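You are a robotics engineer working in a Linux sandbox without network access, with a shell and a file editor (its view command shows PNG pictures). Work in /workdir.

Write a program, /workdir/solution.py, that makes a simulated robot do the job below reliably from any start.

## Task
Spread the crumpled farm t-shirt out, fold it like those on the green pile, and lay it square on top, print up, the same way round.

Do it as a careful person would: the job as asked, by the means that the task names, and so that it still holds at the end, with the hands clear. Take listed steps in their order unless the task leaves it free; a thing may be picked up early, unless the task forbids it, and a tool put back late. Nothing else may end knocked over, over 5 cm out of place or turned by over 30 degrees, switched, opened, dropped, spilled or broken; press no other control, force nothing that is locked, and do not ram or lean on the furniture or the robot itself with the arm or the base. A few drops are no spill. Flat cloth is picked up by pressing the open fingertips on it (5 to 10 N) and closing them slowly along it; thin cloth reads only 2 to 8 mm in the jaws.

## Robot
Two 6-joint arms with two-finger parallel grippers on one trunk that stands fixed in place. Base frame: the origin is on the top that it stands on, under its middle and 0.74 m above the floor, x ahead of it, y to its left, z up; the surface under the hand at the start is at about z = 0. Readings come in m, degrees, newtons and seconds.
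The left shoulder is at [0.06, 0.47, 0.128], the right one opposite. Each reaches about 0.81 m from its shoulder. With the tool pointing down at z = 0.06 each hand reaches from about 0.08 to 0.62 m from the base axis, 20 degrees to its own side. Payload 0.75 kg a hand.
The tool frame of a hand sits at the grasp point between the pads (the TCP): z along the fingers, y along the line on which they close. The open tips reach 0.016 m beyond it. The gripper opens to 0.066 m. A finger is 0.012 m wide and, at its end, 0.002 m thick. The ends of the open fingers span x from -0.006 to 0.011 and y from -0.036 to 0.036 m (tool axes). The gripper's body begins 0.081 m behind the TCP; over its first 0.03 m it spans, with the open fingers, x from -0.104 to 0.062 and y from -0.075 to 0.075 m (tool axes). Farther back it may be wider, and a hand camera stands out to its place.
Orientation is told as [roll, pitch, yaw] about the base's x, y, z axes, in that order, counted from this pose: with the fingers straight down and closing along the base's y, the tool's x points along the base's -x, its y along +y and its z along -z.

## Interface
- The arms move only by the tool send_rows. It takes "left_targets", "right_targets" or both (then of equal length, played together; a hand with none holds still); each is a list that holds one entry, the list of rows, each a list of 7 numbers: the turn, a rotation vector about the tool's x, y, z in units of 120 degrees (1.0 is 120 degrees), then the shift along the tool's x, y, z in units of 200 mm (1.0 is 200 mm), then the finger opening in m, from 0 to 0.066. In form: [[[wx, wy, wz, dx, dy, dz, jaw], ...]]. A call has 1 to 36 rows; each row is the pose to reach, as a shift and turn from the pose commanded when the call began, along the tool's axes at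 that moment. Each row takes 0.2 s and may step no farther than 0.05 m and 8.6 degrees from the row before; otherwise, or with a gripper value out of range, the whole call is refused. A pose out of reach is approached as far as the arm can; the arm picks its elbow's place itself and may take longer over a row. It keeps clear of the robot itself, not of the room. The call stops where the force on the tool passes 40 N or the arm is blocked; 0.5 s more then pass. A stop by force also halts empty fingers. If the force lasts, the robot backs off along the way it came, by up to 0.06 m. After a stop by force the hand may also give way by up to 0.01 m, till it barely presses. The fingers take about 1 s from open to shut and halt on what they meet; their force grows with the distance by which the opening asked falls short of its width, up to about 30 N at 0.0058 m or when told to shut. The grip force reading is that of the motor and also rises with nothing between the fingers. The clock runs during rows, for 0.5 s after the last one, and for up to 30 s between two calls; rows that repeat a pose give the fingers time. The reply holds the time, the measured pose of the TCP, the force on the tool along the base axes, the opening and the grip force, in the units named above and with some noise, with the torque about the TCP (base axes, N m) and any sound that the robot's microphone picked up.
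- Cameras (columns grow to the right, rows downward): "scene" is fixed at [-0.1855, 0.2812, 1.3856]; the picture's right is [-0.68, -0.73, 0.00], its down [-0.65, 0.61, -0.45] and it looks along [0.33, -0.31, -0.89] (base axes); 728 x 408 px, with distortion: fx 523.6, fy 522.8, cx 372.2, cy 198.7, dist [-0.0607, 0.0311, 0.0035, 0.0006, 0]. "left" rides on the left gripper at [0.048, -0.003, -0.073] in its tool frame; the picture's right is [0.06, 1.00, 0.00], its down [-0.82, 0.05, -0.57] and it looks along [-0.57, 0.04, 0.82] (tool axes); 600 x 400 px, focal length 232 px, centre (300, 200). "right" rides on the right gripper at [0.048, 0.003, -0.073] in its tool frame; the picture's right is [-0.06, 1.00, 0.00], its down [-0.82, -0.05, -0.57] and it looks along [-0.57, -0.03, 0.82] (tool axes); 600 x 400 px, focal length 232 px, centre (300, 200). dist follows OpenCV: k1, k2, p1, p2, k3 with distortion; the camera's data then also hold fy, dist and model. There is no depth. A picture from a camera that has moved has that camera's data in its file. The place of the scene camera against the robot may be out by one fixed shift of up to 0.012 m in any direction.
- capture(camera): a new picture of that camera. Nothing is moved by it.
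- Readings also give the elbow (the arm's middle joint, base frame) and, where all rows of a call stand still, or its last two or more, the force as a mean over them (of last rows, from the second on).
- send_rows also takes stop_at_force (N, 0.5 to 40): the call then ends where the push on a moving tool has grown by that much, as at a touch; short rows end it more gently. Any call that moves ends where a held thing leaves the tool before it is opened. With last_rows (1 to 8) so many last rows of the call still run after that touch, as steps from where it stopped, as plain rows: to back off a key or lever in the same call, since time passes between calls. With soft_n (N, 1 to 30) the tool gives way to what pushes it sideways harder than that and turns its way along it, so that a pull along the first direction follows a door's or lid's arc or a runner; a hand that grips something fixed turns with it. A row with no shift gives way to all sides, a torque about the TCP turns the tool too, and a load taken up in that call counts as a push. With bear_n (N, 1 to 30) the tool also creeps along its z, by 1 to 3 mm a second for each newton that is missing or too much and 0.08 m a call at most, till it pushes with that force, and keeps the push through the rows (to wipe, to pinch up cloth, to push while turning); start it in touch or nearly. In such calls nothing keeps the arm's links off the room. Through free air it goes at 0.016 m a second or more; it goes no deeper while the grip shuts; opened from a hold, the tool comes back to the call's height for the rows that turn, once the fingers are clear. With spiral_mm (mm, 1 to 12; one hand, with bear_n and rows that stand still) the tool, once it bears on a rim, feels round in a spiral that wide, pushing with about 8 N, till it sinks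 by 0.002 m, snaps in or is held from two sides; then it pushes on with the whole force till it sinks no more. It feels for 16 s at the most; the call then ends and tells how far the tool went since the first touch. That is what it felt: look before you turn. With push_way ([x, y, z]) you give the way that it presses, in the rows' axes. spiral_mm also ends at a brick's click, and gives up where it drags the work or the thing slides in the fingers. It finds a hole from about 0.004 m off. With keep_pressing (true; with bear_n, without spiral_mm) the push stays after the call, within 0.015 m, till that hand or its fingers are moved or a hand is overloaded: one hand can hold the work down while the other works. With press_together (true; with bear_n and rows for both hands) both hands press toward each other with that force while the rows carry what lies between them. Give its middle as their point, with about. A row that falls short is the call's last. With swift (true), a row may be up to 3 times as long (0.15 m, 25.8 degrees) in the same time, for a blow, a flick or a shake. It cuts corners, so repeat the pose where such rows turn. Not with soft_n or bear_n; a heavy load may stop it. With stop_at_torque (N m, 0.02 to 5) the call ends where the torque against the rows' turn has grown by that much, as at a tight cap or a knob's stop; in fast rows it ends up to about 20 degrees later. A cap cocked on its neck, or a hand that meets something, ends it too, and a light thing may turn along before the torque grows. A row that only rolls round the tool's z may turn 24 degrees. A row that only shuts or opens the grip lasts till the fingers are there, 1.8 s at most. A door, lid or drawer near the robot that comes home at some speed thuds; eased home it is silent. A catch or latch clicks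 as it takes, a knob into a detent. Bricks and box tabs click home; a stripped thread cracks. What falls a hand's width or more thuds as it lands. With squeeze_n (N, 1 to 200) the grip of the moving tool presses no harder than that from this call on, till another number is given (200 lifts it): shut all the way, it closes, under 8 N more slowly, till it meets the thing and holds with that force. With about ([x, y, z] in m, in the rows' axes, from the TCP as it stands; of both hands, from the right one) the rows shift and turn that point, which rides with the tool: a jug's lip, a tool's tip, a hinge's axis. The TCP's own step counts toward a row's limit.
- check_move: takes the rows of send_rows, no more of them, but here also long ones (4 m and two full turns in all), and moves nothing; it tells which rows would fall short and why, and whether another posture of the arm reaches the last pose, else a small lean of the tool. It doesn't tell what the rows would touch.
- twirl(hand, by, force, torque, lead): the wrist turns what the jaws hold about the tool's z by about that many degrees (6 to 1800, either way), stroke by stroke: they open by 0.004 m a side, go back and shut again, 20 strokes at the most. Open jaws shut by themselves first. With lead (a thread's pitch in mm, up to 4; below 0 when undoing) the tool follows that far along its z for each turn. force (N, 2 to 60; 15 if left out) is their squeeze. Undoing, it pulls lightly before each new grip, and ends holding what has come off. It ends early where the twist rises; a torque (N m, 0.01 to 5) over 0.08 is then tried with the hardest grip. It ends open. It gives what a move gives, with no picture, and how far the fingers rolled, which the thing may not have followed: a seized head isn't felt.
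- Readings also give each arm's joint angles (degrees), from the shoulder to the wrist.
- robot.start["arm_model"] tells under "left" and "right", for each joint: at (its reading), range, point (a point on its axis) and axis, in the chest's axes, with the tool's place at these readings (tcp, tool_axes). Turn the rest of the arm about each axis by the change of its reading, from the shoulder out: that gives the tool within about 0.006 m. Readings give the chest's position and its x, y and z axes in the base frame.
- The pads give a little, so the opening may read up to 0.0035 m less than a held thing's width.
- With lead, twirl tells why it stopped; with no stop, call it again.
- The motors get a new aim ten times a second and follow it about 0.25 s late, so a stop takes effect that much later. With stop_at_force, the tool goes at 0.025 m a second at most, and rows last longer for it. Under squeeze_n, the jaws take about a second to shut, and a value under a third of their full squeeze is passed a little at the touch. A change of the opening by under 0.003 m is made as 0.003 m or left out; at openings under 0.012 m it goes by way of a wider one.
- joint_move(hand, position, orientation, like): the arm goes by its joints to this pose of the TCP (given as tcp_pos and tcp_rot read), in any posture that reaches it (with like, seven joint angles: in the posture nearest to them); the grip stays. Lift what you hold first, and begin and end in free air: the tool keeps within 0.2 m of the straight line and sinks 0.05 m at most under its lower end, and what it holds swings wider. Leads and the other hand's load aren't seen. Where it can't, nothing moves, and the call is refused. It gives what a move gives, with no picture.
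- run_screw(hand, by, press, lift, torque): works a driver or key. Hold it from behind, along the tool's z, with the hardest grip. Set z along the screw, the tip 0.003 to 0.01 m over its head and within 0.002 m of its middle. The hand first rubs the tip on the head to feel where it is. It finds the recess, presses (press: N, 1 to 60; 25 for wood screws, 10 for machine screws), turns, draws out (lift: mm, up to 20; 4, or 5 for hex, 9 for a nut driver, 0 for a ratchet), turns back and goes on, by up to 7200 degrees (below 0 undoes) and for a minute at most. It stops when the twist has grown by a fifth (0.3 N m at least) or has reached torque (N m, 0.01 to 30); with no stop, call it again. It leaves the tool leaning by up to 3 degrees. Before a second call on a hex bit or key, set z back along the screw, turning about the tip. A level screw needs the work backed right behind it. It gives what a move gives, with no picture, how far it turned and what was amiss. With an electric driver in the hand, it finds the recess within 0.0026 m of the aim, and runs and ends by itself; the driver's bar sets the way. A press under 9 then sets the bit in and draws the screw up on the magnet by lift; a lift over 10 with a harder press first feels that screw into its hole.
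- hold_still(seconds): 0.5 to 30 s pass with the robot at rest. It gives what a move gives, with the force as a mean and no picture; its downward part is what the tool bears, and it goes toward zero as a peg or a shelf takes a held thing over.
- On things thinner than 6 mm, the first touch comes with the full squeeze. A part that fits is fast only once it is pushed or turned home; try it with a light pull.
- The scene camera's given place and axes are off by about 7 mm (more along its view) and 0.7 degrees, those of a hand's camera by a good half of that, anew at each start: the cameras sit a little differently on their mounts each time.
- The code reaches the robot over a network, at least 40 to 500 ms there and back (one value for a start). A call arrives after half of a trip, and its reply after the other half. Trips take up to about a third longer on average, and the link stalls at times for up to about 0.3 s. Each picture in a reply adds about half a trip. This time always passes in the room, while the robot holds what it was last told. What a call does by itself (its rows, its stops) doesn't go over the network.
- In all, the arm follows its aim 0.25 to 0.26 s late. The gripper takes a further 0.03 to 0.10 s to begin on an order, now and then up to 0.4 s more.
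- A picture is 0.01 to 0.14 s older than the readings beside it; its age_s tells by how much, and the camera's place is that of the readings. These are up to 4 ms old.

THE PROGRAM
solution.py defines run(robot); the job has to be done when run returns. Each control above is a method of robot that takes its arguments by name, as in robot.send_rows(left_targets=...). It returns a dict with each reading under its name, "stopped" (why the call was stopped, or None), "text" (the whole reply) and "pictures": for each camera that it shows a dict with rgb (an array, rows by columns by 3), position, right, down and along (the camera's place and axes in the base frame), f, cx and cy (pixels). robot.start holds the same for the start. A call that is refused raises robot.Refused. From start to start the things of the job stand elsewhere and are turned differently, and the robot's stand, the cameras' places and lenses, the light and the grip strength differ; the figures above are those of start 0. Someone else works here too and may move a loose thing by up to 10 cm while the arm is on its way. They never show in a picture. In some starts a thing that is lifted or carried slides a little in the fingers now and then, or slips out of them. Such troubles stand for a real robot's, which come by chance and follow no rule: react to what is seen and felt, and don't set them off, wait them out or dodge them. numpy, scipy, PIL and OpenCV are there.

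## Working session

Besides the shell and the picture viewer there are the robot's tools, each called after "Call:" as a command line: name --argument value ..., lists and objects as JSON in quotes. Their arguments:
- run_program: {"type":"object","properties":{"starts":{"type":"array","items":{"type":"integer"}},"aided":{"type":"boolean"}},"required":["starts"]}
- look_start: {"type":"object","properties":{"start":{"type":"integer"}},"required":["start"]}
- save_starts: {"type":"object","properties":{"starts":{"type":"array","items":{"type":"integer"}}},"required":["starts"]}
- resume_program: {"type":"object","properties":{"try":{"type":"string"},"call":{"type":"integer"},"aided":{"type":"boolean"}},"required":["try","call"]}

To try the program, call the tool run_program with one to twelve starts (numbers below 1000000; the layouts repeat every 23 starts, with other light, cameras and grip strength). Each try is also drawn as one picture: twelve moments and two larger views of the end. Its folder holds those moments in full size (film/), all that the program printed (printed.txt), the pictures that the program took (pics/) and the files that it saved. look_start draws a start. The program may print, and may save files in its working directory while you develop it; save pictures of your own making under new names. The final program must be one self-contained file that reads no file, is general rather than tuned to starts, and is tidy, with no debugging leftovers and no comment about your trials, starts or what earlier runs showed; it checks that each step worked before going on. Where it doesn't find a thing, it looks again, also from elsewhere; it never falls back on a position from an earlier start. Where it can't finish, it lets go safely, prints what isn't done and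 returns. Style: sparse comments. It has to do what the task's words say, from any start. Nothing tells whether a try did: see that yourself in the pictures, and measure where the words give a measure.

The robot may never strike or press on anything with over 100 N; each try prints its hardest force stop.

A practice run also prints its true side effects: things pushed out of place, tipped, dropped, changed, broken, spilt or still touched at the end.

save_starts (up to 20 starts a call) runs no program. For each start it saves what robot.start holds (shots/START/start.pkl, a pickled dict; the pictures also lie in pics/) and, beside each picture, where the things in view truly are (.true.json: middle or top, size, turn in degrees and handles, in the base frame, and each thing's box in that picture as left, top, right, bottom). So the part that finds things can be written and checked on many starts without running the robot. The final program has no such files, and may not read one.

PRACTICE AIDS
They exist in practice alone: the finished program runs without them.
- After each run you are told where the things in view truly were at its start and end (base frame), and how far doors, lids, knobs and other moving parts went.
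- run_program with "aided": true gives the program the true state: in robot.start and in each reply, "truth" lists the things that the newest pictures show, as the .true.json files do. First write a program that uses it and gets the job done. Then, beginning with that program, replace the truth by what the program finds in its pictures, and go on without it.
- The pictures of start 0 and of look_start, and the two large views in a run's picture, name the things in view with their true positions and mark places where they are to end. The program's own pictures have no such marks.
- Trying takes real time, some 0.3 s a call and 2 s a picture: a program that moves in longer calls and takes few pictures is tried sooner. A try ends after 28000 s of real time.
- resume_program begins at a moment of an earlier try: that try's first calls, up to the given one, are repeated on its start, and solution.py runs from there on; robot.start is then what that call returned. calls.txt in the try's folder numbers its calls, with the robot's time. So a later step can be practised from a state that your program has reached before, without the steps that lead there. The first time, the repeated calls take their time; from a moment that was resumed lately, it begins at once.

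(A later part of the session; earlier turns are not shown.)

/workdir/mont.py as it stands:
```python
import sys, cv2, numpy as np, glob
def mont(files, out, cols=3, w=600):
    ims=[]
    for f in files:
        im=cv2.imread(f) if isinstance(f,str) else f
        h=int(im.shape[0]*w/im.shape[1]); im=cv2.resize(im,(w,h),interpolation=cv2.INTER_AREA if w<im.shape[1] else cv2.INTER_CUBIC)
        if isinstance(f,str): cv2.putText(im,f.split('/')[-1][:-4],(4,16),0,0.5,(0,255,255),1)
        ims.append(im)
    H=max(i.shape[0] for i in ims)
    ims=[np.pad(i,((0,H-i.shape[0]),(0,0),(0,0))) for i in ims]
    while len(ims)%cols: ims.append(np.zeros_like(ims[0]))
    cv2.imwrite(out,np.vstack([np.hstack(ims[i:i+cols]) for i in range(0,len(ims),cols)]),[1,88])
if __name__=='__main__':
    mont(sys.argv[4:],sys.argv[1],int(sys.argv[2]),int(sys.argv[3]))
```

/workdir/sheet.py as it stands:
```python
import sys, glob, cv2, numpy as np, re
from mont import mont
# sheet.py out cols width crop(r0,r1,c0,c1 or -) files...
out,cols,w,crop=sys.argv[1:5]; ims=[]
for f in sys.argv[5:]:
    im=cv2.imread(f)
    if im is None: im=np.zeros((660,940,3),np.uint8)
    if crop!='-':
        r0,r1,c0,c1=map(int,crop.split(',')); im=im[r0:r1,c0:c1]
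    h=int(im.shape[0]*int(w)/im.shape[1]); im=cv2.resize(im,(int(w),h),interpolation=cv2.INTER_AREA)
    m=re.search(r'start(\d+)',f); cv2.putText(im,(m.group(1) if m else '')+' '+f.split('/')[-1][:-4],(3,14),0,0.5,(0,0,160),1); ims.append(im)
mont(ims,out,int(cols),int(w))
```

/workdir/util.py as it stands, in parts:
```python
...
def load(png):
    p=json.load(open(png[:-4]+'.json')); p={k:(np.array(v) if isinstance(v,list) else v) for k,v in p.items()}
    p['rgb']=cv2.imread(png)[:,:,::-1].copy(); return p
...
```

```bash
cd /workdir && for s in 0 2 3 4 5 6 9 10 13 17 24; do echo "== $s $(grep variant runs/017_start$s/log.txt)"; grep -E "STRIP|FLIGHT|OVER|PACKET|PILE|SEEN|DRIFT|trouble|PROFILE strip|PROFILE fold" runs/017_start$s/log.txt | cut -c1-190; done
```

```text
== 0 variant 0 {'top': 0.19, 'half': 0.076, 'high': 0.13}
   PROFILE fold_sleeve 1 [0.511 0.151] 178.5   79  112   83   61   63   67   65
   PROFILE fold_hem 1 [0.511 0.15 ] 178.5   70   89   80   74   72   72   67
   PROFILE fold_sleeve -1 [0.511 0.151] 178.6   85  168  127   89   88   90   86
   PROFILE fold_hem -1 [0.511 0.151] 178.5   70   79   85   88   90   91   88
   PROFILE strip 1 [0.511 0.151] 178.5   71   89   80   73   73   72   67
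STRIP [0.291 0.161] -5.1 [0.403 0.163] -0.203 0.203
   FLIGHT 1.9 gap 0.144 [array([ 0.008, -0.003,  0.001]), array([0.002, 0.004, 0.007])]
   OVER [ 0.147  0.002 -6.   ] 0.92 -0.004
PACKET [0.432 0.151] -10.1 [0.21  0.191] -0.108 0.108
PILE [ 0.145 -0.212] 1.0 [0.215 0.179] print [ 0.004 -0.001 -1.   ] 0.91
   SEEN slid [-0.006  0.007  8.   ] 0.83 hold [0. 0. 0.] [array([  1., -40.]), array([0., 0.])]
   SEEN short [0.013 0.014 7.   ] 0.73 hold [ 0.006  0.004 -4.   ] [array([  1., -36.]), array([ -4., -21.])]
   DRIFT 0.0
   SEEN near [0.006 0.008 0.   ] 0.74 hold [ -0.008   0.001 -11.   ] [array([  1., -36.]), array([  1., -22.])]
   SEEN there [0.002 0.002 0.   ] 0.69 hold [ -0.014  -0.007 -11.   ] [array([  1., -36.]), array([  3., -22.])]
   SEEN done [-0.002  0.006  0.   ] 0.9 hold [ -0.014  -0.007 -11.   ] [array([0., 0.]), array([0., 0.])]
== 2 variant 2 {'top': 0.085, 'half': 0.076, 'high': 0.13}
   PROFILE fold_sleeve 1 [0.55  0.141] 181.0   74  125   70   67   73   76   73
   PROFILE fold_hem 1 [0.551 0.14 ] 180.8   58   71   76   80   81   78   75
   PROFILE fold_sleeve -1 [0.55  0.144] 181.6   73  147  102   72   78   83   87
   PROFILE fold_hem -1 [0.554 0.136] 179.9   53   65   75   81   81   86   88
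   PROFILE strip 1 [0.554 0.136] 179.9   58   73   76   78   79   79   75
STRIP [0.335 0.135] -3.8 [0.41  0.158] -0.206 0.208
   FLIGHT 2.2 gap 0.151 [array([0.006, 0.009, 0.003]), array([ 0.005, -0.002,  0.011])]
   OVER [ 0.143 -0.003 -1.   ] 0.96 0.007
PACKET [0.478 0.132] 2.0 [0.202 0.173] -0.101 0.101
PILE [ 0.187 -0.232] 0.8 [0.217 0.18 ] print [ 0.   -0.01 -6.  ] 0.96
   SEEN slid [-0.006  0.009 10.   ] 0.73 hold [0. 0. 0.] [array([ 17., -47.]), array([4., 2.])]
   SEEN short [ 0.007  0.037 -3.   ] 0.62 hold [ 0.005  0.004 -6.   ] [array([  2., -48.]), array([-5., -3.])]
   DRIFT 0.0
   SEEN near [ 0.004 -0.004  1.   ] 0.67 hold [ 0.005  0.004 -6.   ] [array([  2., -48.]), array([-11.,  -1.])]
   SEEN there [ 0.001 -0.008 -2.   ] 0.62 hold [ 0.005  0.004 -6.   ] [array([  2., -48.]), array([-13.,  -6.])]
   SEEN done [-0.002 -0.005 -7.   ] 0.89 hold [ 0.005  0.004 -6.   ] [array([0., 0.]), array([0., 0.])]
== 3 variant 3 {'top': 0.19, 'half': 0.07, 'high': 0.13}
   PROFILE fold_sleeve 1 [0.475 0.155] 179.1   79  143  120  100   77   66   68
   PROFILE fold_hem 1 [0.476 0.157] 179.5   52   75   91   85   84   82   77
   PROFILE fold_sleeve -1 [0.475 0.159] 180.0   97  127   66   57   58   60   56
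   PROFILE fold_hem -1 [0.476 0.158] 180.0   61   62   59   59   58   61   57
   PROFILE strip 1 [0.476 0.158] 180.0   56   75   90   83   83   94   76
STRIP [0.265 0.147] 0.6 [0.406 0.143] -0.206 0.205
   FLIGHT 2.5 gap 0.123 [array([0.007, 0.009, 0.   ]), array([-0.002,  0.005,  0.007])]
   OVER [0.125 0.011 7.   ] 0.93 0.001
PACKET [0.384 0.15 ] 15.2 [0.208 0.163] -0.108 0.105
PILE [ 0.121 -0.232] 0.7 [0.212 0.179] print [  0.006  -0.    -12.   ] 0.94
   SEEN slid [-0.017  0.015 11.   ] 0.55 hold [0. 0. 0.] [array([  8., -44.]), array([3., 2.])]
   SEEN short [-0.018  0.048 20.   ] 0.56 hold [0. 0. 4.] [array([  6., -47.]), array([-18.,  -6.])]
   DRIFT nan
   SEEN near [-0.014  0.014  3.   ] 0.56 hold [0. 0. 4.] [array([  1., -48.]), array([-18.,  -4.])]
   SEEN there [-0.008  0.007 20.   ] 0.58 hold [0. 0. 4.] [array([  0., -48.]), array([-18.,  -6.])]
   SEEN done [-0.011  0.014 17.   ] 0.87 hold [0. 0. 4.] [array([0., 0.]), array([-4., -0.])]
== 4 variant 4 {'top': 0.12, 'half': 0.07, 'high': 0.13}
   PROFILE fold_sleeve 1 [0.57  0.143] 176.6   68  145  116   92   66   57   56
   PROFILE fold_hem 1 [0.575 0.146] 177.1   56   75   78   66   66   65   63
   PROFILE fold_sleeve -1 [0.573 0.156] 180.9   88  152  116   83   81   82   78
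   PROFILE fold_hem -1 [0.578 0.146] 178.7   72   75   75   80   82   84   80
   PROFILE strip 1 [0.578 0.146] 178.7   55   72   80   69   64   62   63
STRIP [0.358 0.157] -3.1 [0.406 0.146] -0.205 0.205
   FLIGHT 1.8 gap 0.131 [array([0.013, 0.   , 0.002]), array([ 0.003, -0.002,  0.005])]
   OVER [ 0.139 -0.012 -5.   ] 0.88 0.002
PACKET [0.496 0.152] 0.5 [0.211 0.165] -0.105 0.111
PILE [ 0.199 -0.223] 0.7 [0.214 0.18 ] print [-0.002 -0.015 -9.   ] 0.91
   SEEN slid [-0.005  0.014 11.   ] 0.8 hold [0. 0. 0.] [array([ 16., -47.]), array([4., 2.])]
   SEEN short [ 0.01  -0.004  0.   ] 0.72 hold [ 0.002  0.001 -7.   ] [array([  1., -40.]), array([ -9., -10.])]
   DRIFT 0.0
   SEEN near [ 0.006 -0.004 -4.   ] 0.83 hold [-0.008  0.005 -7.   ] [array([  0., -36.]), array([-19.,  -8.])]
   SEEN there [-0.002 -0.001  1.   ] 0.77 hold [-0.014  0.002 -3.   ] [array([  0., -36.]), array([-19., -10.])]
   SEEN done [-0.005  0.006 -1.   ] 0.9 hold [-0.012  0.005 -4.   ] [array([0., 0.]), array([0., 0.])]
== 5 variant 5 {'top': 0.085, 'half': 0.07, 'high': 0.13}
   PROFILE fold_sleeve 1 [0.527 0.141] 178.8   66  129   84   64   67   68   65
   PROFILE fold_hem 1 [0.532 0.146] 179.7   55   77   80   80   80   76   70
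   PROFILE fold_sleeve -1 [0.532 0.149] 179.9   78  144   75   65   67   69   73
   PROFILE fold_hem -1 [0.532 0.144] 179.1   72   67   68   67   68   69   72
   PROFILE strip 1 [0.532 0.144] 179.1   59   78   79   80   79   76   71
STRIP [0.31  0.144] -1.7 [0.404 0.146] -0.204 0.208
   FLIGHT 2.0 gap 0.131 [array([ 0.007, -0.002,  0.004]), array([ 0.002, -0.   ,  0.01 ])]
   OVER [ 0.143 -0.034  5.   ] 0.92 0.013
PACKET [0.475 0.126] 13.6 [0.205 0.174] -0.104 0.106
PILE [ 0.146 -0.236] -0.2 [0.216 0.18 ] print [-0.003 -0.021 -8.   ] 0.93
   SEEN slid [-0.013  0.01   4.   ] 0.8 hold [0. 0. 0.] [array([  8., -44.]), array([4., 2.])]
   SEEN short [ 0.005  0.01  -2.   ] 0.57 hold [ 0.012 -0.005  0.   ] [array([  0., -40.]), array([ -8., -12.])]
   DRIFT -0.004
   SEEN near [ 0.006  0.016 -2.   ] 0.58 hold [ 0.012 -0.005  0.   ] [array([ -0., -36.]), array([-13., -11.])]
   SEEN there [ 0.006  0.016 -5.   ] 0.6 hold [ 0.012 -0.005  0.   ] [array([ -0., -36.]), array([-13., -13.])]
   SEEN done [ 0.002  0.006 -2.   ] 0.94 hold [ 0.012 -0.005  0.   ] [array([0., 0.]), array([0., 0.])]
== 6 variant 6 {'top': 0.19, 'half': 0.076, 'high': 0.13}
   PROFILE fold_sleeve 1 [0.504 0.152] 177.9   80  128   75   62   68   70   67
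   PROFILE fold_hem 1 [0.504 0.151] 177.8   73   72   72   65   70   72   68
   PROFILE fold_sleeve -1 [0.501 0.156] 178.9   95  125   77   66   69   72   69
   PROFILE fold_hem -1 [0.501 0.156] 178.9   90   68   71   66   70   72   71
   PROFILE strip 1 [0.501 0.156] 178.9   85   73   72   64   69   71   68
STRIP [0.29 0.16] -2.0 [0.405 0.141] -0.203 0.204
   FLIGHT 2.1 gap 0.128 [array([0.009, 0.002, 0.   ]), array([0.001, 0.004, 0.009])]
   OVER [ 0.148 -0.021 -7.   ] 0.79 -0.004
PACKET [0.429 0.154] -3.8 [0.206 0.153] -0.104 0.104
PILE [ 0.146 -0.234] 0.1 [0.217 0.179] print [ 0.01  -0.021 -6.   ] 0.8
   SEEN slid [-0.035  0.021  7.   ] 0.29 hold [0. 0. 0.] [array([  1., -44.]), array([0., 0.])]
   SEEN short [-0.044  0.024 14.   ] 0.35 hold [0. 0. 4.] [array([  1., -48.]), array([-18.,  -6.])]
   DRIFT 0.0
   SEEN near [-0.041  0.024 16.   ] 0.43 hold [0. 0. 4.] [array([  0., -48.]), array([-24.,  -3.])]
   SEEN there [-0.04   0.024 15.   ] 0.46 hold [0. 0. 4.] [array([  0., -48.]), array([-24.,  -6.])]
   SEEN done [-0.014  0.007 11.   ] 0.71 hold [0. 0. 4.] [array([0., 0.]), array([-4., -0.])]
== 9 variant 7 {'top': 0.12, 'half': 0.076, 'high': 0.13}
   PROFILE fold_sleeve 1 [0.487 0.132] 177.4   79  111   83   61   67   73   74
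   PROFILE fold_hem 1 [0.487 0.131] 177.2   81  109   89   71   75   77   77
   PROFILE fold_rest 1 [0.487 0.132] 177.4   47   73   80   74   79   80   77
   PROFILE fold_sleeve -1 [0.486 0.138] 178.2   74  170  116   74   73   73   71
   PROFILE fold_hem -1 [0.491 0.133] 177.2   66   74   75   77   74   74   72
   PROFILE strip 1 [0.491 0.133] 177.2   48   76   80   73   79   79   77
STRIP [0.271 0.142] -2.9 [0.407 0.151] -0.205 0.203
   FLIGHT 2.3 gap 0.136 [array([ 0.007, -0.006,  0.002]), array([0.001, 0.007, 0.011])]
   OVER [ 0.132  0.021 -4.   ] 0.94 0.014
PACKET [0.432 0.154] -8.8 [0.197 0.17 ] -0.099 0.1
PILE [ 0.134 -0.242] 1.1 [0.218 0.182] print [-0.004  0.003 -2.   ] 0.94
   SEEN slid [0.004 0.001 4.   ] 0.86 hold [0. 0. 0.] [array([  1., -40.]), array([0., 0.])]
   SEEN short [ 0.011 -0.001  5.   ] 0.76 hold [-0.005  0.004  0.   ] [array([  1., -40.]), array([-14., -15.])]
   DRIFT 0.0
   SEEN near [ 0.006 -0.     0.   ] 0.78 hold [-0.015  0.014 -5.   ] [array([  1., -36.]), array([-24., -10.])]
   SEEN there [-0.002 -0.002 -3.   ] 0.7 hold [-0.021  0.014 -5.   ] [array([  1., -36.]), array([-29., -10.])]
   SEEN done [-0.006  0.004 -6.   ] 0.92 hold [-0.021  0.014 -5.   ] [array([0., 0.]), array([-4., -0.])]
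== 10 variant 8 {'top': 0.085, 'half': 0.076, 'high': 0.13}
   PROFILE fold_sleeve 1 [0.49  0.155] 178.2  104  131   87   74   76   76   75
   PROFILE fold_hem 1 [0.49  0.154] 177.9   68   76   78   78   78   78   75
   PROFILE fold_sleeve -1 [0.49  0.154] 178.2   90   88   84   82   81   79   74
   PROFILE fold_hem -1 [0.49  0.149] 177.5   78   89   89   84   82   80   76
   PROFILE strip 1 [0.49  0.149] 177.5   67   77   78   78   79   78   75
STRIP [0.275 0.161] -1.7 [0.417 0.16 ] -0.209 0.213
   FLIGHT 2.0 gap 0.136 [array([ 0.006,  0.014, -0.008]), array([0.001, 0.006, 0.011])]
   OVER [ 0.135  0.013 -7.   ] 0.86 0.015
PACKET [0.441 0.17 ] -10.9 [0.207 0.197] -0.107 0.106
PILE [ 0.145 -0.236] 1.2 [0.217 0.182] print [-0.01  -0.007 -2.   ] 0.9
   SEEN slid [-0.002  0.007  3.   ] 0.74 hold [0. 0. 0.] [array([  1., -40.]), array([0., 0.])]
   SEEN short [ 0.003 -0.014  6.   ] 0.6 hold [ 0.002 -0.003  1.   ] [array([  1., -40.]), array([-20., -13.])]
   DRIFT 0.0
   SEEN near [ 0.006 -0.015  5.   ] 0.59 hold [ 0.002 -0.003  1.   ] [array([  1., -36.]), array([-18., -12.])]
   SEEN there [ 0.006 -0.016  4.   ] 0.7 hold [ 0.002 -0.003  1.   ] [array([  1., -36.]), array([-24., -10.])]
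   SEEN done [-0.001 -0.012 -2.   ] 0.92 hold [ 0.002 -0.003  1.   ] [array([0., 0.]), array([-4., -0.])]
== 13 variant 9 {'top': 0.19, 'half': 0.07, 'high': 0.13}
   PROFILE fold_sleeve 1 [0.515 0.14 ] 178.5   71  135   89   70   68   69   64
   PROFILE fold_hem 1 [0.515 0.137] 178.1   59   71   69   73   70   69   64
   PROFILE fold_sleeve -1 [0.514 0.14 ] 179.0   89  133   76   61   64   65   69
   PROFILE fold_hem -1 [0.514 0.14 ] 179.0   56   52   58   65   64   66   69
   PROFILE strip 1 [0.514 0.14 ] 179.0   55   72   71   72   69   70   66
STRIP [0.292 0.14 ] -3.3 [0.408 0.132] -0.205 0.212
   FLIGHT 2.2 gap 0.123 [array([0.011, 0.005, 0.003]), array([0.004, 0.001, 0.008])]
   OVER [ 0.147 -0.016 -7.   ] 0.95 0.0
PACKET [0.434 0.133] -5.3 [0.205 0.16 ] -0.103 0.105
PILE [ 0.146 -0.223] -0.3 [0.218 0.181] print [ 0.006 -0.018 -5.   ] 0.96
   SEEN slid [-0.023  0.006 10.   ] 0.51 hold [0. 0. 0.] [array([  2., -47.]), array([0., 0.])]
   SEEN short [-0.025  0.012  9.   ] 0.62 hold [0. 0. 4.] [array([  0., -52.]), array([-24.,  -6.])]
   DRIFT -0.002
   SEEN near [-0.023  0.016  8.   ] 0.66 hold [0. 0. 4.] [array([  0., -52.]), array([-30.,  -5.])]
   SEEN there [-0.022  0.018  9.   ] 0.61 hold [0. 0. 4.] [array([ -0., -52.]), array([-30.,  -8.])]
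   SEEN done [-0.027 -0.003  3.   ] 0.88 hold [0. 0. 4.] [array([0., 0.]), array([-4., -0.])]
== 17 variant 10 {'top': 0.12, 'half': 0.07, 'high': 0.13}
   PROFILE fold_sleeve 1 [0.492 0.14 ] 178.3   69  140  117   96   74   74   74
   PROFILE fold_hem 1 [0.499 0.15 ] 180.2   64   79   97   96   95   89   90
   PROFILE fold_sleeve -1 [0.499 0.152] 180.7   82  118   71   68   66   66   65
   PROFILE fold_hem -1 [0.505 0.143] 178.8   57   65   70   71   68   67   64
   PROFILE strip 1 [0.505 0.143] 178.8   63   80   99   97   93   88   89
STRIP [0.283 0.135] -1.8 [0.401 0.159] -0.202 0.202
   FLIGHT 2.7 gap 0.141 [array([ 0.005, -0.003,  0.003]), array([0.005, 0.003, 0.01 ])]
   OVER [ 0.12   0.013 -7.   ] 0.96 0.007
PACKET [0.405 0.142] -0.4 [0.206 0.173] -0.104 0.105
PILE [ 0.137 -0.222] 1.0 [0.212 0.179] print [-0.004  0.002 -8.   ] 0.96
   SEEN slid [-0.009  0.015  3.   ] 0.68 hold [0. 0. 0.] [array([  1., -40.]), array([0., 0.])]
   SEEN short [0.001 0.012 7.   ] 0.61 hold [0. 0. 4.] [array([  1., -36.]), array([-12.,  -7.])]
   DRIFT 0.0
   SEEN near [0.003 0.01  5.   ] 0.62 hold [0. 0. 4.] [array([  1., -36.]), array([-12.,  -8.])]
   SEEN there [0.005 0.01  3.   ] 0.59 hold [0. 0. 4.] [array([  1., -36.]), array([-12.,  -9.])]
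   SEEN done [0.003 0.013 4.   ] 0.93 hold [0. 0. 4.] [array([0., 0.]), array([0., 0.])]
== 24 variant 11 {'top': 0.085, 'half': 0.07, 'high': 0.13}
   PROFILE fold_sleeve 1 [0.501 0.147] 174.9   66  125   72   61   64   67   67
   PROFILE fold_hem 1 [0.501 0.147] 174.9   64   68   56   61   65   68   66
   PROFILE fold_sleeve -1 [0.499 0.155] 176.6   59  155  131   86   58   61   66
   PROFILE fold_hem -1 [0.505 0.146] 174.8   58   52   59   62   64   66   69
   PROFILE strip 1 [0.505 0.146] 174.8   53   66   59   63   65   68   67
STRIP [0.28  0.166] -5.3 [0.396 0.128] -0.199 0.211
   FLIGHT 2.5 gap 0.124 [array([ 0.007, -0.   , -0.   ]), array([0.002, 0.002, 0.009])]
   OVER [ 0.135 -0.021 10.   ] 0.8 0.053
PACKET [0.482 0.149] 18.2 [0.18  0.146] -0.102 0.091
PILE [ 0.147 -0.212] 0.5 [0.216 0.18 ] print [ -0.051  -0.018 -31.   ] 0.58
trouble the shirt is not folded print up
```

```bash
cd /workdir && python3 sheet.py v/a.jpg 5 370 300,660,560,940 $(for s in 2 5 10 13; do for n in slid short near there done; do ls runs/017_start$s/s*_$n.jpg | tail -1; done; done) && echo ok
```

```text
ok
```

View /workdir/v/a.jpg

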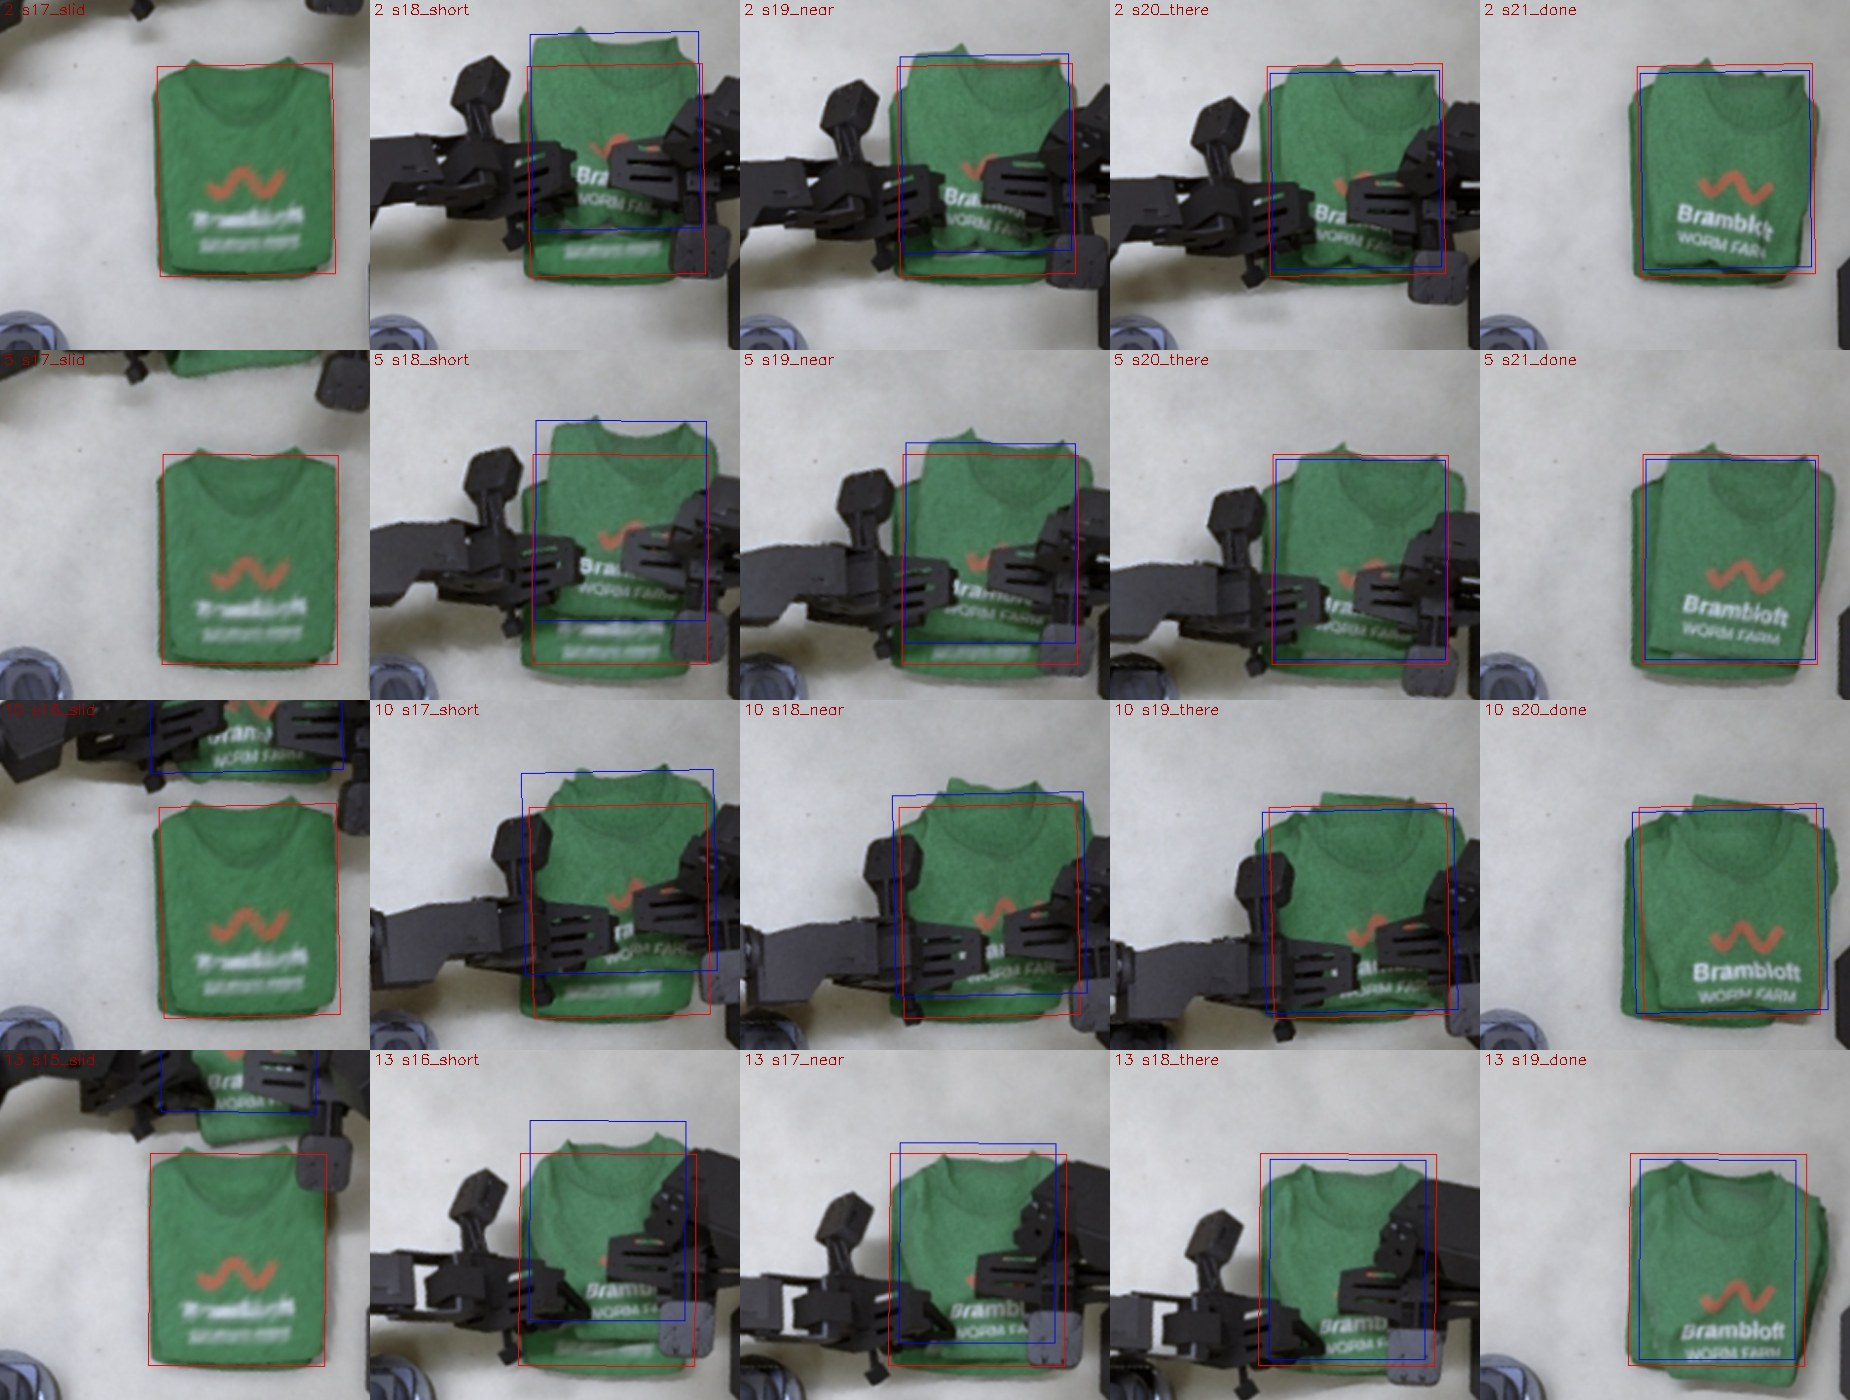

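```bash
cd /workdir && python3 - <<'E'
import json
for s in (0,2,3,4,5,9,10,13,17):
    R=json.load(open(f'runs/017_start{s}/recs.json'))
    t=R[-1]['truth']
    if s==0: print(json.dumps(t)[:2500])
    for x in t:
        if 'green' in x['name'] : print(s,{k:v for k,v in x.items() if k not in('box','name')} if 'farm t' in x['name'] else (x['name'],x.get('middle'),x.get('turn')))
E
ls runs/017_start0; cat runs/017_start0/printed.txt | head
```

```text
[{"name": "green farm t-shirt", "centre": [0.136, -0.242, 0.053], "corners": [[0.04, -0.324, 0.051], [0.236, -0.335, 0.048], [0.229, -0.124, 0.051], [0.043, -0.147, 0.049]], "top_z": 0.08, "own_corners": [[0.194, -0.279, 0.045], [0.184, -0.364, 0.005], [0.171, -0.247, 0.061], [0.164, -0.212, 0.062]], "lies_open": 0.33, "neck": [0.26, -0.228, 0.043]}, {"name": "castings tin", "centre": [0.552, -0.46, 0.37], "size": [0.058, 0.058, 0.06], "yaw": -82.0, "tilt": 0, "foot_top_z": [0.34, 0.4]}, {"name": "castings tin", "centre": [0.544, -0.388, 0.37], "size": [0.058, 0.058, 0.06], "yaw": -83.0, "tilt": 0, "foot_top_z": [0.34, 0.4]}, {"name": "folded green t-shirt", "centre": [0.153, -0.233, 0.031], "size": [0.189, 0.229, 0.021], "yaw": -89.0, "tilt": 0, "foot_top_z": [0.021, 0.042]}, {"name": "castings tin", "centre": [0.551, -0.316, 0.37], "size": [0.058, 0.058, 0.06], "yaw": -94.0, "tilt": 0, "foot_top_z": [0.34, 0.4]}, {"name": "folded green t-shirt", "centre": [0.151, -0.23, 0.01], "size": [0.189, 0.229, 0.021], "yaw": -91.0, "tilt": 0, "foot_top_z": [-0.002, 0.022]}, {"name": "castings tin", "centre": [0.545, -0.244, 0.37], "size": [0.058, 0.058, 0.06], "yaw": -99.0, "tilt": 0, "foot_top_z": [0.34, 0.4]}, {"name": "castings tin", "centre": [0.551, -0.172, 0.37], "size": [0.058, 0.058, 0.06], "yaw": -91.0, "tilt": 0, "foot_top_z":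 [0.34, 0.4]}]
0 {'centre': [0.136, -0.242, 0.053], 'corners': [[0.04, -0.324, 0.051], [0.236, -0.335, 0.048], [0.229, -0.124, 0.051], [0.043, -0.147, 0.049]], 'top_z': 0.08, 'own_corners': [[0.194, -0.279, 0.045], [0.184, -0.364, 0.005], [0.171, -0.247, 0.061], [0.164, -0.212, 0.062]], 'lies_open': 0.33, 'neck': [0.26, -0.228, 0.043]}
0 ('folded green t-shirt', None, None)
0 ('folded green t-shirt', None, None)
2 {'centre': [0.195, -0.237, 0.058], 'corners': [[0.295, -0.317, 0.061], [0.303, -0.166, 0.069], [0.107, -0.158, 0.06], [0.1, -0.311, 0.045]], 'top_z': 0.08, 'own_corners': [[0.288, -0.192, 0.064], [0.276, -0.299, 0.058], [0.233, -0.197, 0.067], [0.224, -0.266, 0.059]], 'lies_open': 0.24, 'neck': [0.297, -0.264, 0.053]}
2 ('folded green t-shirt', None, None)
2 ('folded green t-shirt', None, None)
3 {'centre': [0.134, -0.226, 0.059], 'corners': [[0.041, -0.314, 0.053], [0.24, -0.294, 0.045], [0.214, -0.124, 0.051], [0.039, -0.179, 0.05]], 'top_z': 0.089, 'own_corners': [[0.221, -0.219, 0.053], [0.191, -0.29, 0.059], [0.181, -0.202, 0.06], [0.172, -0.15, 0.049]], 'lies_open': 0.25, 'neck': [0.252, -0.201, 0.043]}
3 ('folded green t-shirt', None, None)
3 ('folded green t-shirt', None, None)
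4 {'centre': [0.178, -0.232, 0.059], 'corners': [[0.093, -0.309, 0.049], [0.285, -0.311, 0.049], [0.286, -0.154, 0.052], [0.094, -0.157, 0.053]], 'top_z': 0.089, 'own_corners': [[0.273, -0.202, 0.051], [0.237, -0.306, 0.051], [0.197, -0.211, 0.079], [0.183, -0.24, 0.05]], 'lies_open': 0.25, 'neck': [0.305, -0.247, 0.043]}
4 ('folded green t-shirt', None, None)
4 ('folded green t-shirt', None, None)
5 {'centre': [0.148, -0.242, 0.056], 'corners': [[0.244, -0.334, 0.04], [0.257, -0.173, 0.051], [0.057, -0.152, 0.058], [0.046, -0.314, 0.051]], 'top_z': 0.077, 'own_corners': [[0.248, -0.2, 0.06], [0.248, -0.319, 0.049], [0.186, -0.186, 0.064], [0.136, -0.257, 0.046]], 'lies_open': 0.25, 'neck': [0.254, -0.263, 0.052]}
5 ('folded green t-shirt', None, None)
5 ('folded green t-shirt', None, None)
9 {'centre': [0.13, -0.232, 0.057], 'corners': [[0.232, -0.306, 0.047], [0.239, -0.158, 0.055], [0.054, -0.143, 0.051], [0.038, -0.312, 0.052]], 'top_z': 0.082, 'own_corners': [[0.23, -0.239, 0.057], [0.181, -0.311, 0.047], [0.163, -0.183, 0.062], [0.125, -0.249, 0.048]], 'lies_open': 0.27, 'neck': [0.252, -0.243, 0.054]}
9 ('folded green t-shirt', None, None)
9 ('folded green t-shirt', None, None)
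10 {'centre': [0.143, -0.253, 0.053], 'corners': [[0.243, -0.346, 0.019], [0.213, -0.138, 0.048], [0.052, -0.164, 0.057], [0.042, -0.329, 0.043]], 'top_z': 0.08, 'own_corners': [[0.239, -0.252, 0.046], [0.23, -0.321, 0.05], [0.158, -0.193, 0.064], [0.153, -0.249, 0.048]], 'lies_open': 0.28, 'neck': [0.249, -0.243, 0.06]}
10 ('folded green t-shirt', None, None)
10 ('folded green t-shirt', None, None)
13 {'centre': [0.124, -0.251, 0.057], 'corners': [[0.019, -0.31, 0.052], [0.208, -0.346, 0.035], [0.206, -0.156, 0.043], [0.027, -0.185, 0.054]], 'top_z': 0.084, 'own_corners': [[0.211, -0.246, 0.055], [0.188, -0.295, 0.049], [0.174, -0.196, 0.054], [0.133, -0.261, 0.06]], 'lies_open': 0.25, 'neck': [0.23, -0.248, 0.044]}
13 ('folded green t-shirt', None, None)
13 ('folded green t-shirt', None, None)
17 {'centre': [0.145, -0.229, 0.055], 'corners': [[0.053, -0.32, 0.05], [0.232, -0.325, 0.054], [0.247, -0.136, 0.051], [0.045, -0.146, 0.055]], 'top_z': 0.081, 'own_corners': [[0.232, -0.165, 0.058], [0.232, -0.314, 0.05], [0.169, -0.193, 0.067], [0.148, -0.241, 0.046]], 'lies_open': 0.27, 'neck': [0.26, -0.221, 0.044]}
17 ('folded green t-shirt', None, None)
17 ('folded green t-shirt', None, None)
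calls.txt
film
film.png
log.txt
pics
printed.txt
recs.json
s01_heap.jpg
s02_line.jpg
s03_laid.jpg
s04_laid.jpg
s05_flat.jpg
s06_held.jpg
s07_fold.jpg
s08_fold.jpg
s09_held.jpg
s10_fold.jpg
s11_fold.jpg
s12_strip.jpg
s13_over.jpg
s14_packet.jpg
s15_slid.jpg
s16_short.jpg
s17_near.jpg
s18_there.jpg
s19_done.jpg
s20_end.jpg
solution.py
```

```bash
cd /workdir && python3 sheet.py v/a.jpg 6 310 30,450,240,640 $(for s in 2 3 4 5 9 10 17 24; do for n in over over2 packet; do ls runs/017_start$s/s*_$n.jpg 2>/dev/null | tail -1 | grep . || echo none_start$s/x.jpg; done; done) 2>/dev/null; echo ok
```

```text
ok
```

View /workdir/v/a.jpg

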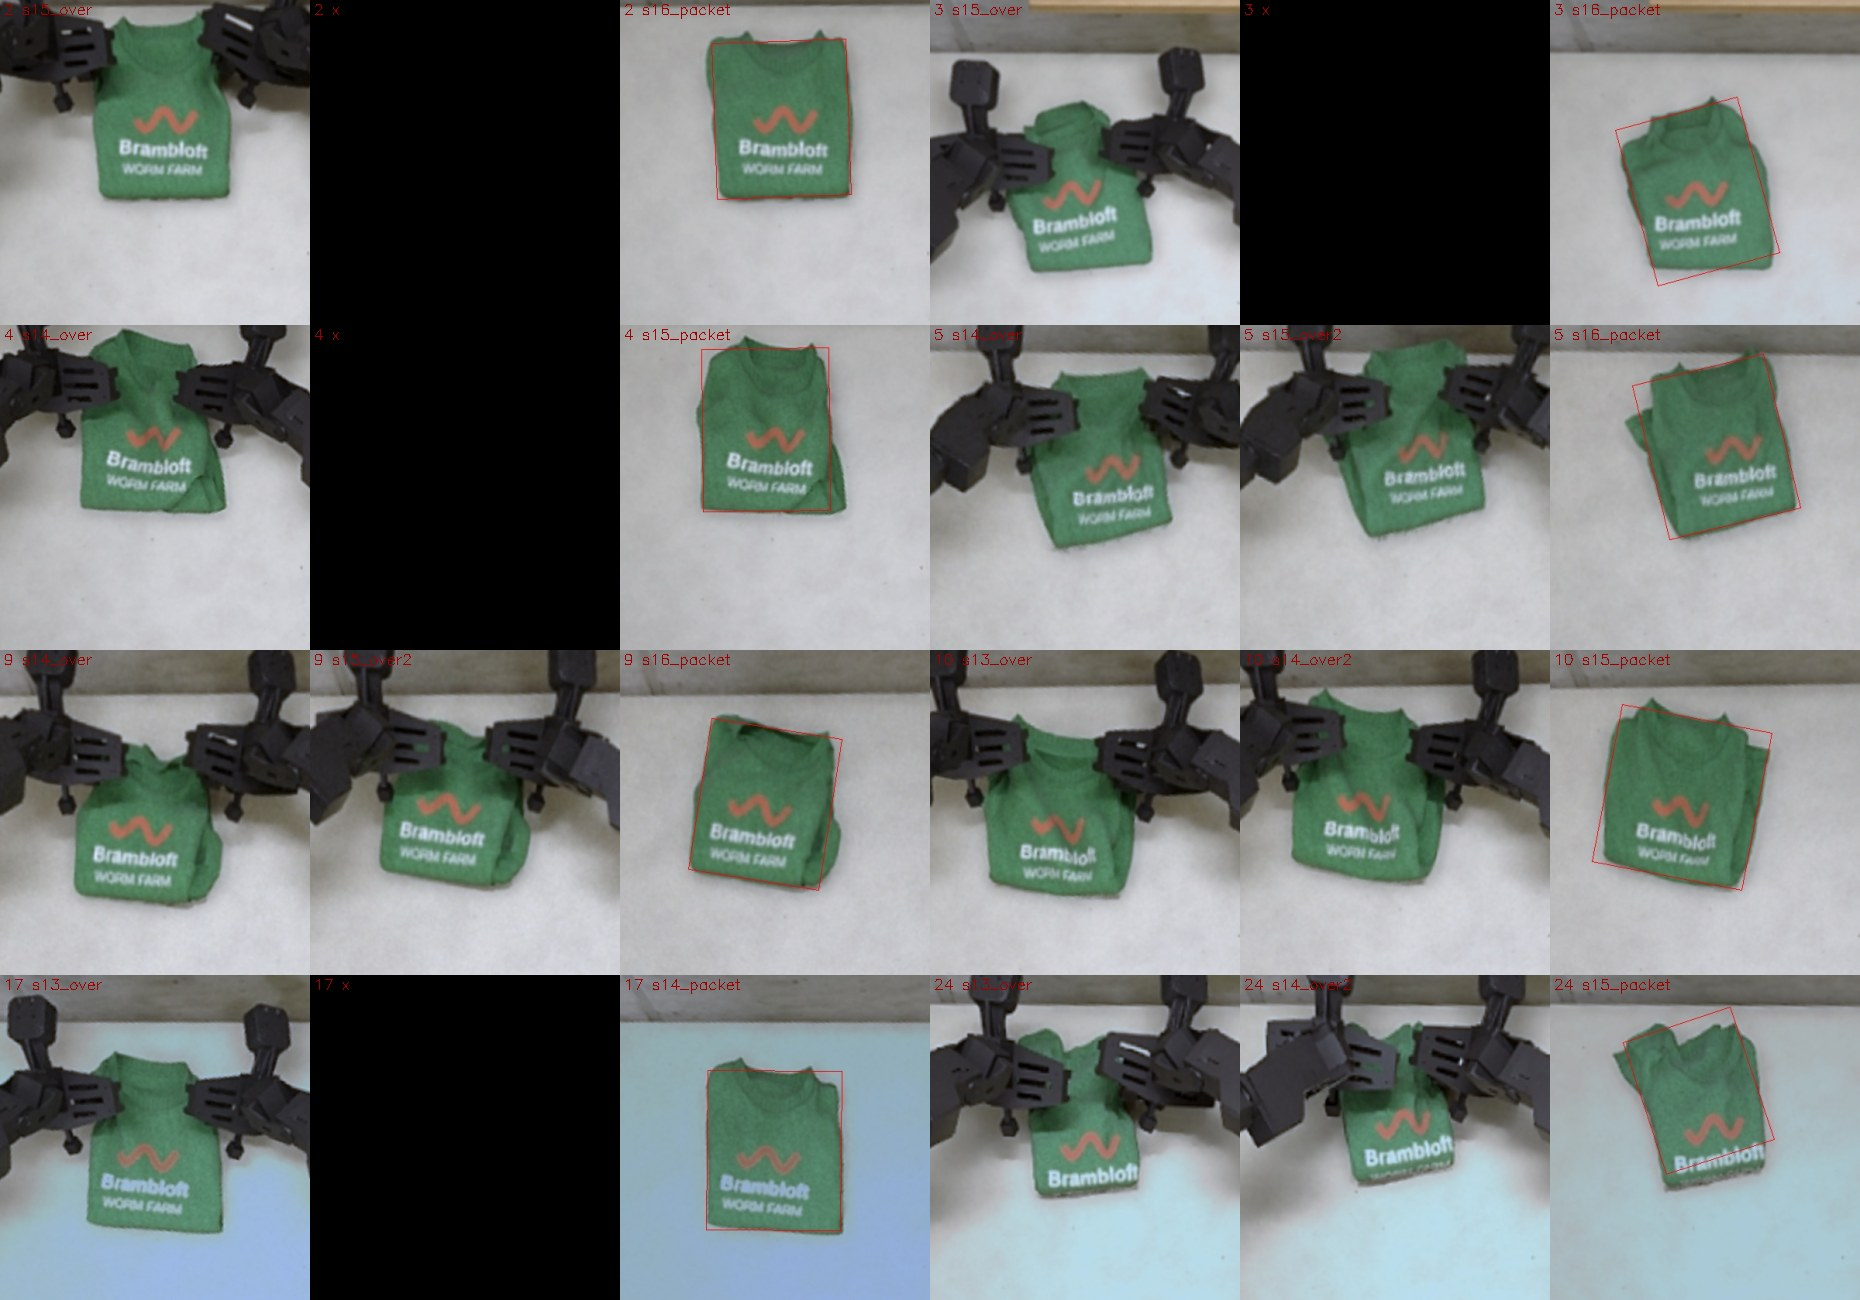

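```bash
cd /workdir && sed -n '/^def half_fold/,$p' dev/e9.py | head -130; for s in 2 17; do grep -nE "^state|STRIP|PACKET|SEEN done|FLAT" -A1 runs/017_start$s/log.txt | grep -oE "state|STRIP|PACKET|done|FLAT| t=[0-9.]+" | tr '\n' ' '; echo; done
```

```text
def half_fold(W):
    kind = V["kind"]
    m, box = seen_box(W, "STRIP", 0.007)
    neck, hem = end_at(m, box, -1), end_at(m, box, 1)
    if kind[0] == "A":
        got = take_end(W, m, box, -1, 0.006) if kind == "AEF" else take_sides(W, m, box, -1, 0.055, 0.008, 0.027, 0.046) if kind == "AT" else take_sides(W, m, box, -1, 0.042, 0.006)
        gap = np.mean([got[h][0] for h in HANDS]) - neck
        turn_over(W, box, got, hem + 0.03 - gap, "end" if kind == "AEF" else "side", kind in ("AEF", "AFL"), 0.229 - gap, kind == "ALS")
    else:
        got = take_middle(W, m, box, 1, 0.01)
        gap = hem - got["left"][0]
        turn_over(W, box, got, neck + 0.012 + gap, "end", False, 0.21 - gap, across=box.own(sum(side_edges(m, box, neck + 0.05).values()) / 2)[1])
        m, box = seen_box(W, "BACK", 0.012)
        neck, fold = end_at(m, box, -1), end_at(m, box, 1)
        got = (take_end if kind == "BE" else take_middle)(W, m, box, -1, 0.014, 0.038, 0.057)
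        gap = np.mean([got[h][0] for h in got]) - neck
        turn_over(W, box, got, fold + (fold - neck) - gap + 0.01, "end", V["fast"], fold - neck - gap)
    seen_box(W, "PACKET", 0.012)

def logo(W, z, near, reach=0.075):
    found = View(W.view.pic, z).orange & (length(GRID - near) < reach)
    return GRID[found].mean(0) if found.sum() > 40 else None

def transfer(W):
    A = W.arms
    m = shirt_mask(W, 0.012); box, half = fit_box(m)
    pile, size = find_pile(W)
    log("PILE", pile.origin.round(3), round(pile.angle, 1), (2 * size).round(3))
    spot = logo(W, 0.022, box.origin)
    spot = None if spot is None else box.own(spot)
    u = 0.022 - half[0]
    edges = side_edges(m, box, u + 0.004)
    edges = {h: e - 0.004 * box.along for h, e in edges.items()}
    v = box.own((edges["left"] + edges["right"]) / 2)[1]
    d = pinch_sides(W, edges, 0, 0.016, bite=0.025, opening=0.042, slack=8, dip=14) + 0.012
    fix = np.zeros(2)
    def held(f, z, sag=0.0, **k):
        leg = both(W, {h: f.table([u, v + s * d / 2]) + fix for h, s in SIDE_OF.items()}, z, yaw=f.angle, side=0, **k)
        leg["left"][2] += 0.022 * sag; leg["right"][2] += 0.007 * sag
        return leg
    def seen(name, f, z):
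        W.look(z); mark(W, name, [], [boxline(pile, size), boxline(f, half)])
        now = None if spot is None else logo(W, z, f.table(spot), 0.065)
        off = np.zeros(2) if now is None else now - f.table(spot)
        log("   SEEN", name, off.round(3), [W.lag(h).round(3) for h in HANDS])
        return off
    ahead = max(box.own(pile.origin)[0] * -1, size[0] + half[0] + 0.03)
    start = Frame(pile.table([min(ahead, W.wall - 0.03 - half[0] - pile.origin[0]), 0]), pile.angle)
    z = 0.04
    mid = Frame([start.origin[0], (box.origin[1] + start.origin[1]) / 2], pile.angle)
    A.go(held(box, z, lean=28), held(mid, z + 0.003, lean=30), held(start, z + 0.006, lean={"left": 42, "right": 15}), step=0.025)
    W.check(HANDS)
    fix[1] -= 0.7 * seen("slid", start, 0.022)[1]
    def on(short): return Frame(pile.table([short, 0]), pile.angle)
    def over(past): return on(size[0] - past - u)
    high = V["high"]
    A.go(held(over(-0.02), high, 1), held(over(0.06 + 0.6 * (high - 0.042)), high, 1, lean={"left": 42, "right": 0}), held(on(0.03), 0.085, 0.7, lean={"left": 42, "right": -14}), step=V["pull"])
    fix -= seen("short", on(0.03), 0.062).clip(-0.025, 0.025)
    last = held(on(0), 0.066, lean={"left": 42, "right": -20})
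    last["left"][2] += W.lag("left")[2].clip(0, 0.015); last["right"][2] += 0.008
    last["right"][1] = max(last["right"][1], -0.322)
    A.go(last, step=0.015)
    seen("there", on(0), 0.062)
    p = A.aim["right"].copy(); q = A.aim["left"].copy()
    A.go({"left": pose(q[:2] + 0.01 * pile.across, jaw=0.03), "right": pose(jaw=0.03), "rows": 4}, {"left": pose(q[:2] + 0.02 * pile.across, q[2] + 0.003), "right": pose(z=p[2] + 0.012), "rows": 3}, exact=True)
    A.go({"left": pose(q[:2] + 0.04 * pile.across, q[2] + 0.04), "right": pose(p[:2] + [0.012, 0.003], p[2] + 0.045)}, {"left": pose(q[:2] + [0.06, 0.08], 0.16), "right": pose(p[:2] + [0.1, 0], 0.15)}, anyway=True); W.park()
    seen("done", on(0), 0.055)

V = {}
def run(robot):
    robot = Spy(robot)
    W = Worker(robot); A = W.arms
    pm = [m for m in W.view.pieces() if GRID[m][:, 1].mean() < -0.1][0]
    W.pile = grown(pm, 0.006)
    k = variant(robot)
    V.update(kind="AFL AEF BE AT BM AFL AEF BE ALS AT BM AFL".split()[k], fast=k in (7, 10), high=(0.125, 0.15, 0.18)[k % 3], pull=(0.025, 0.045)[k // 6])
    log("variant", k, V)
    frame = spread(W)
    if frame:
        side_folds(W, frame)
        safely(W, half_fold) and (safely(W, transfer) or safely(W, transfer))
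state state state state FLAT STRIP  t=209.4 PACKET done 
state state state state FLAT STRIP  t=269.1 PACKET done 
```

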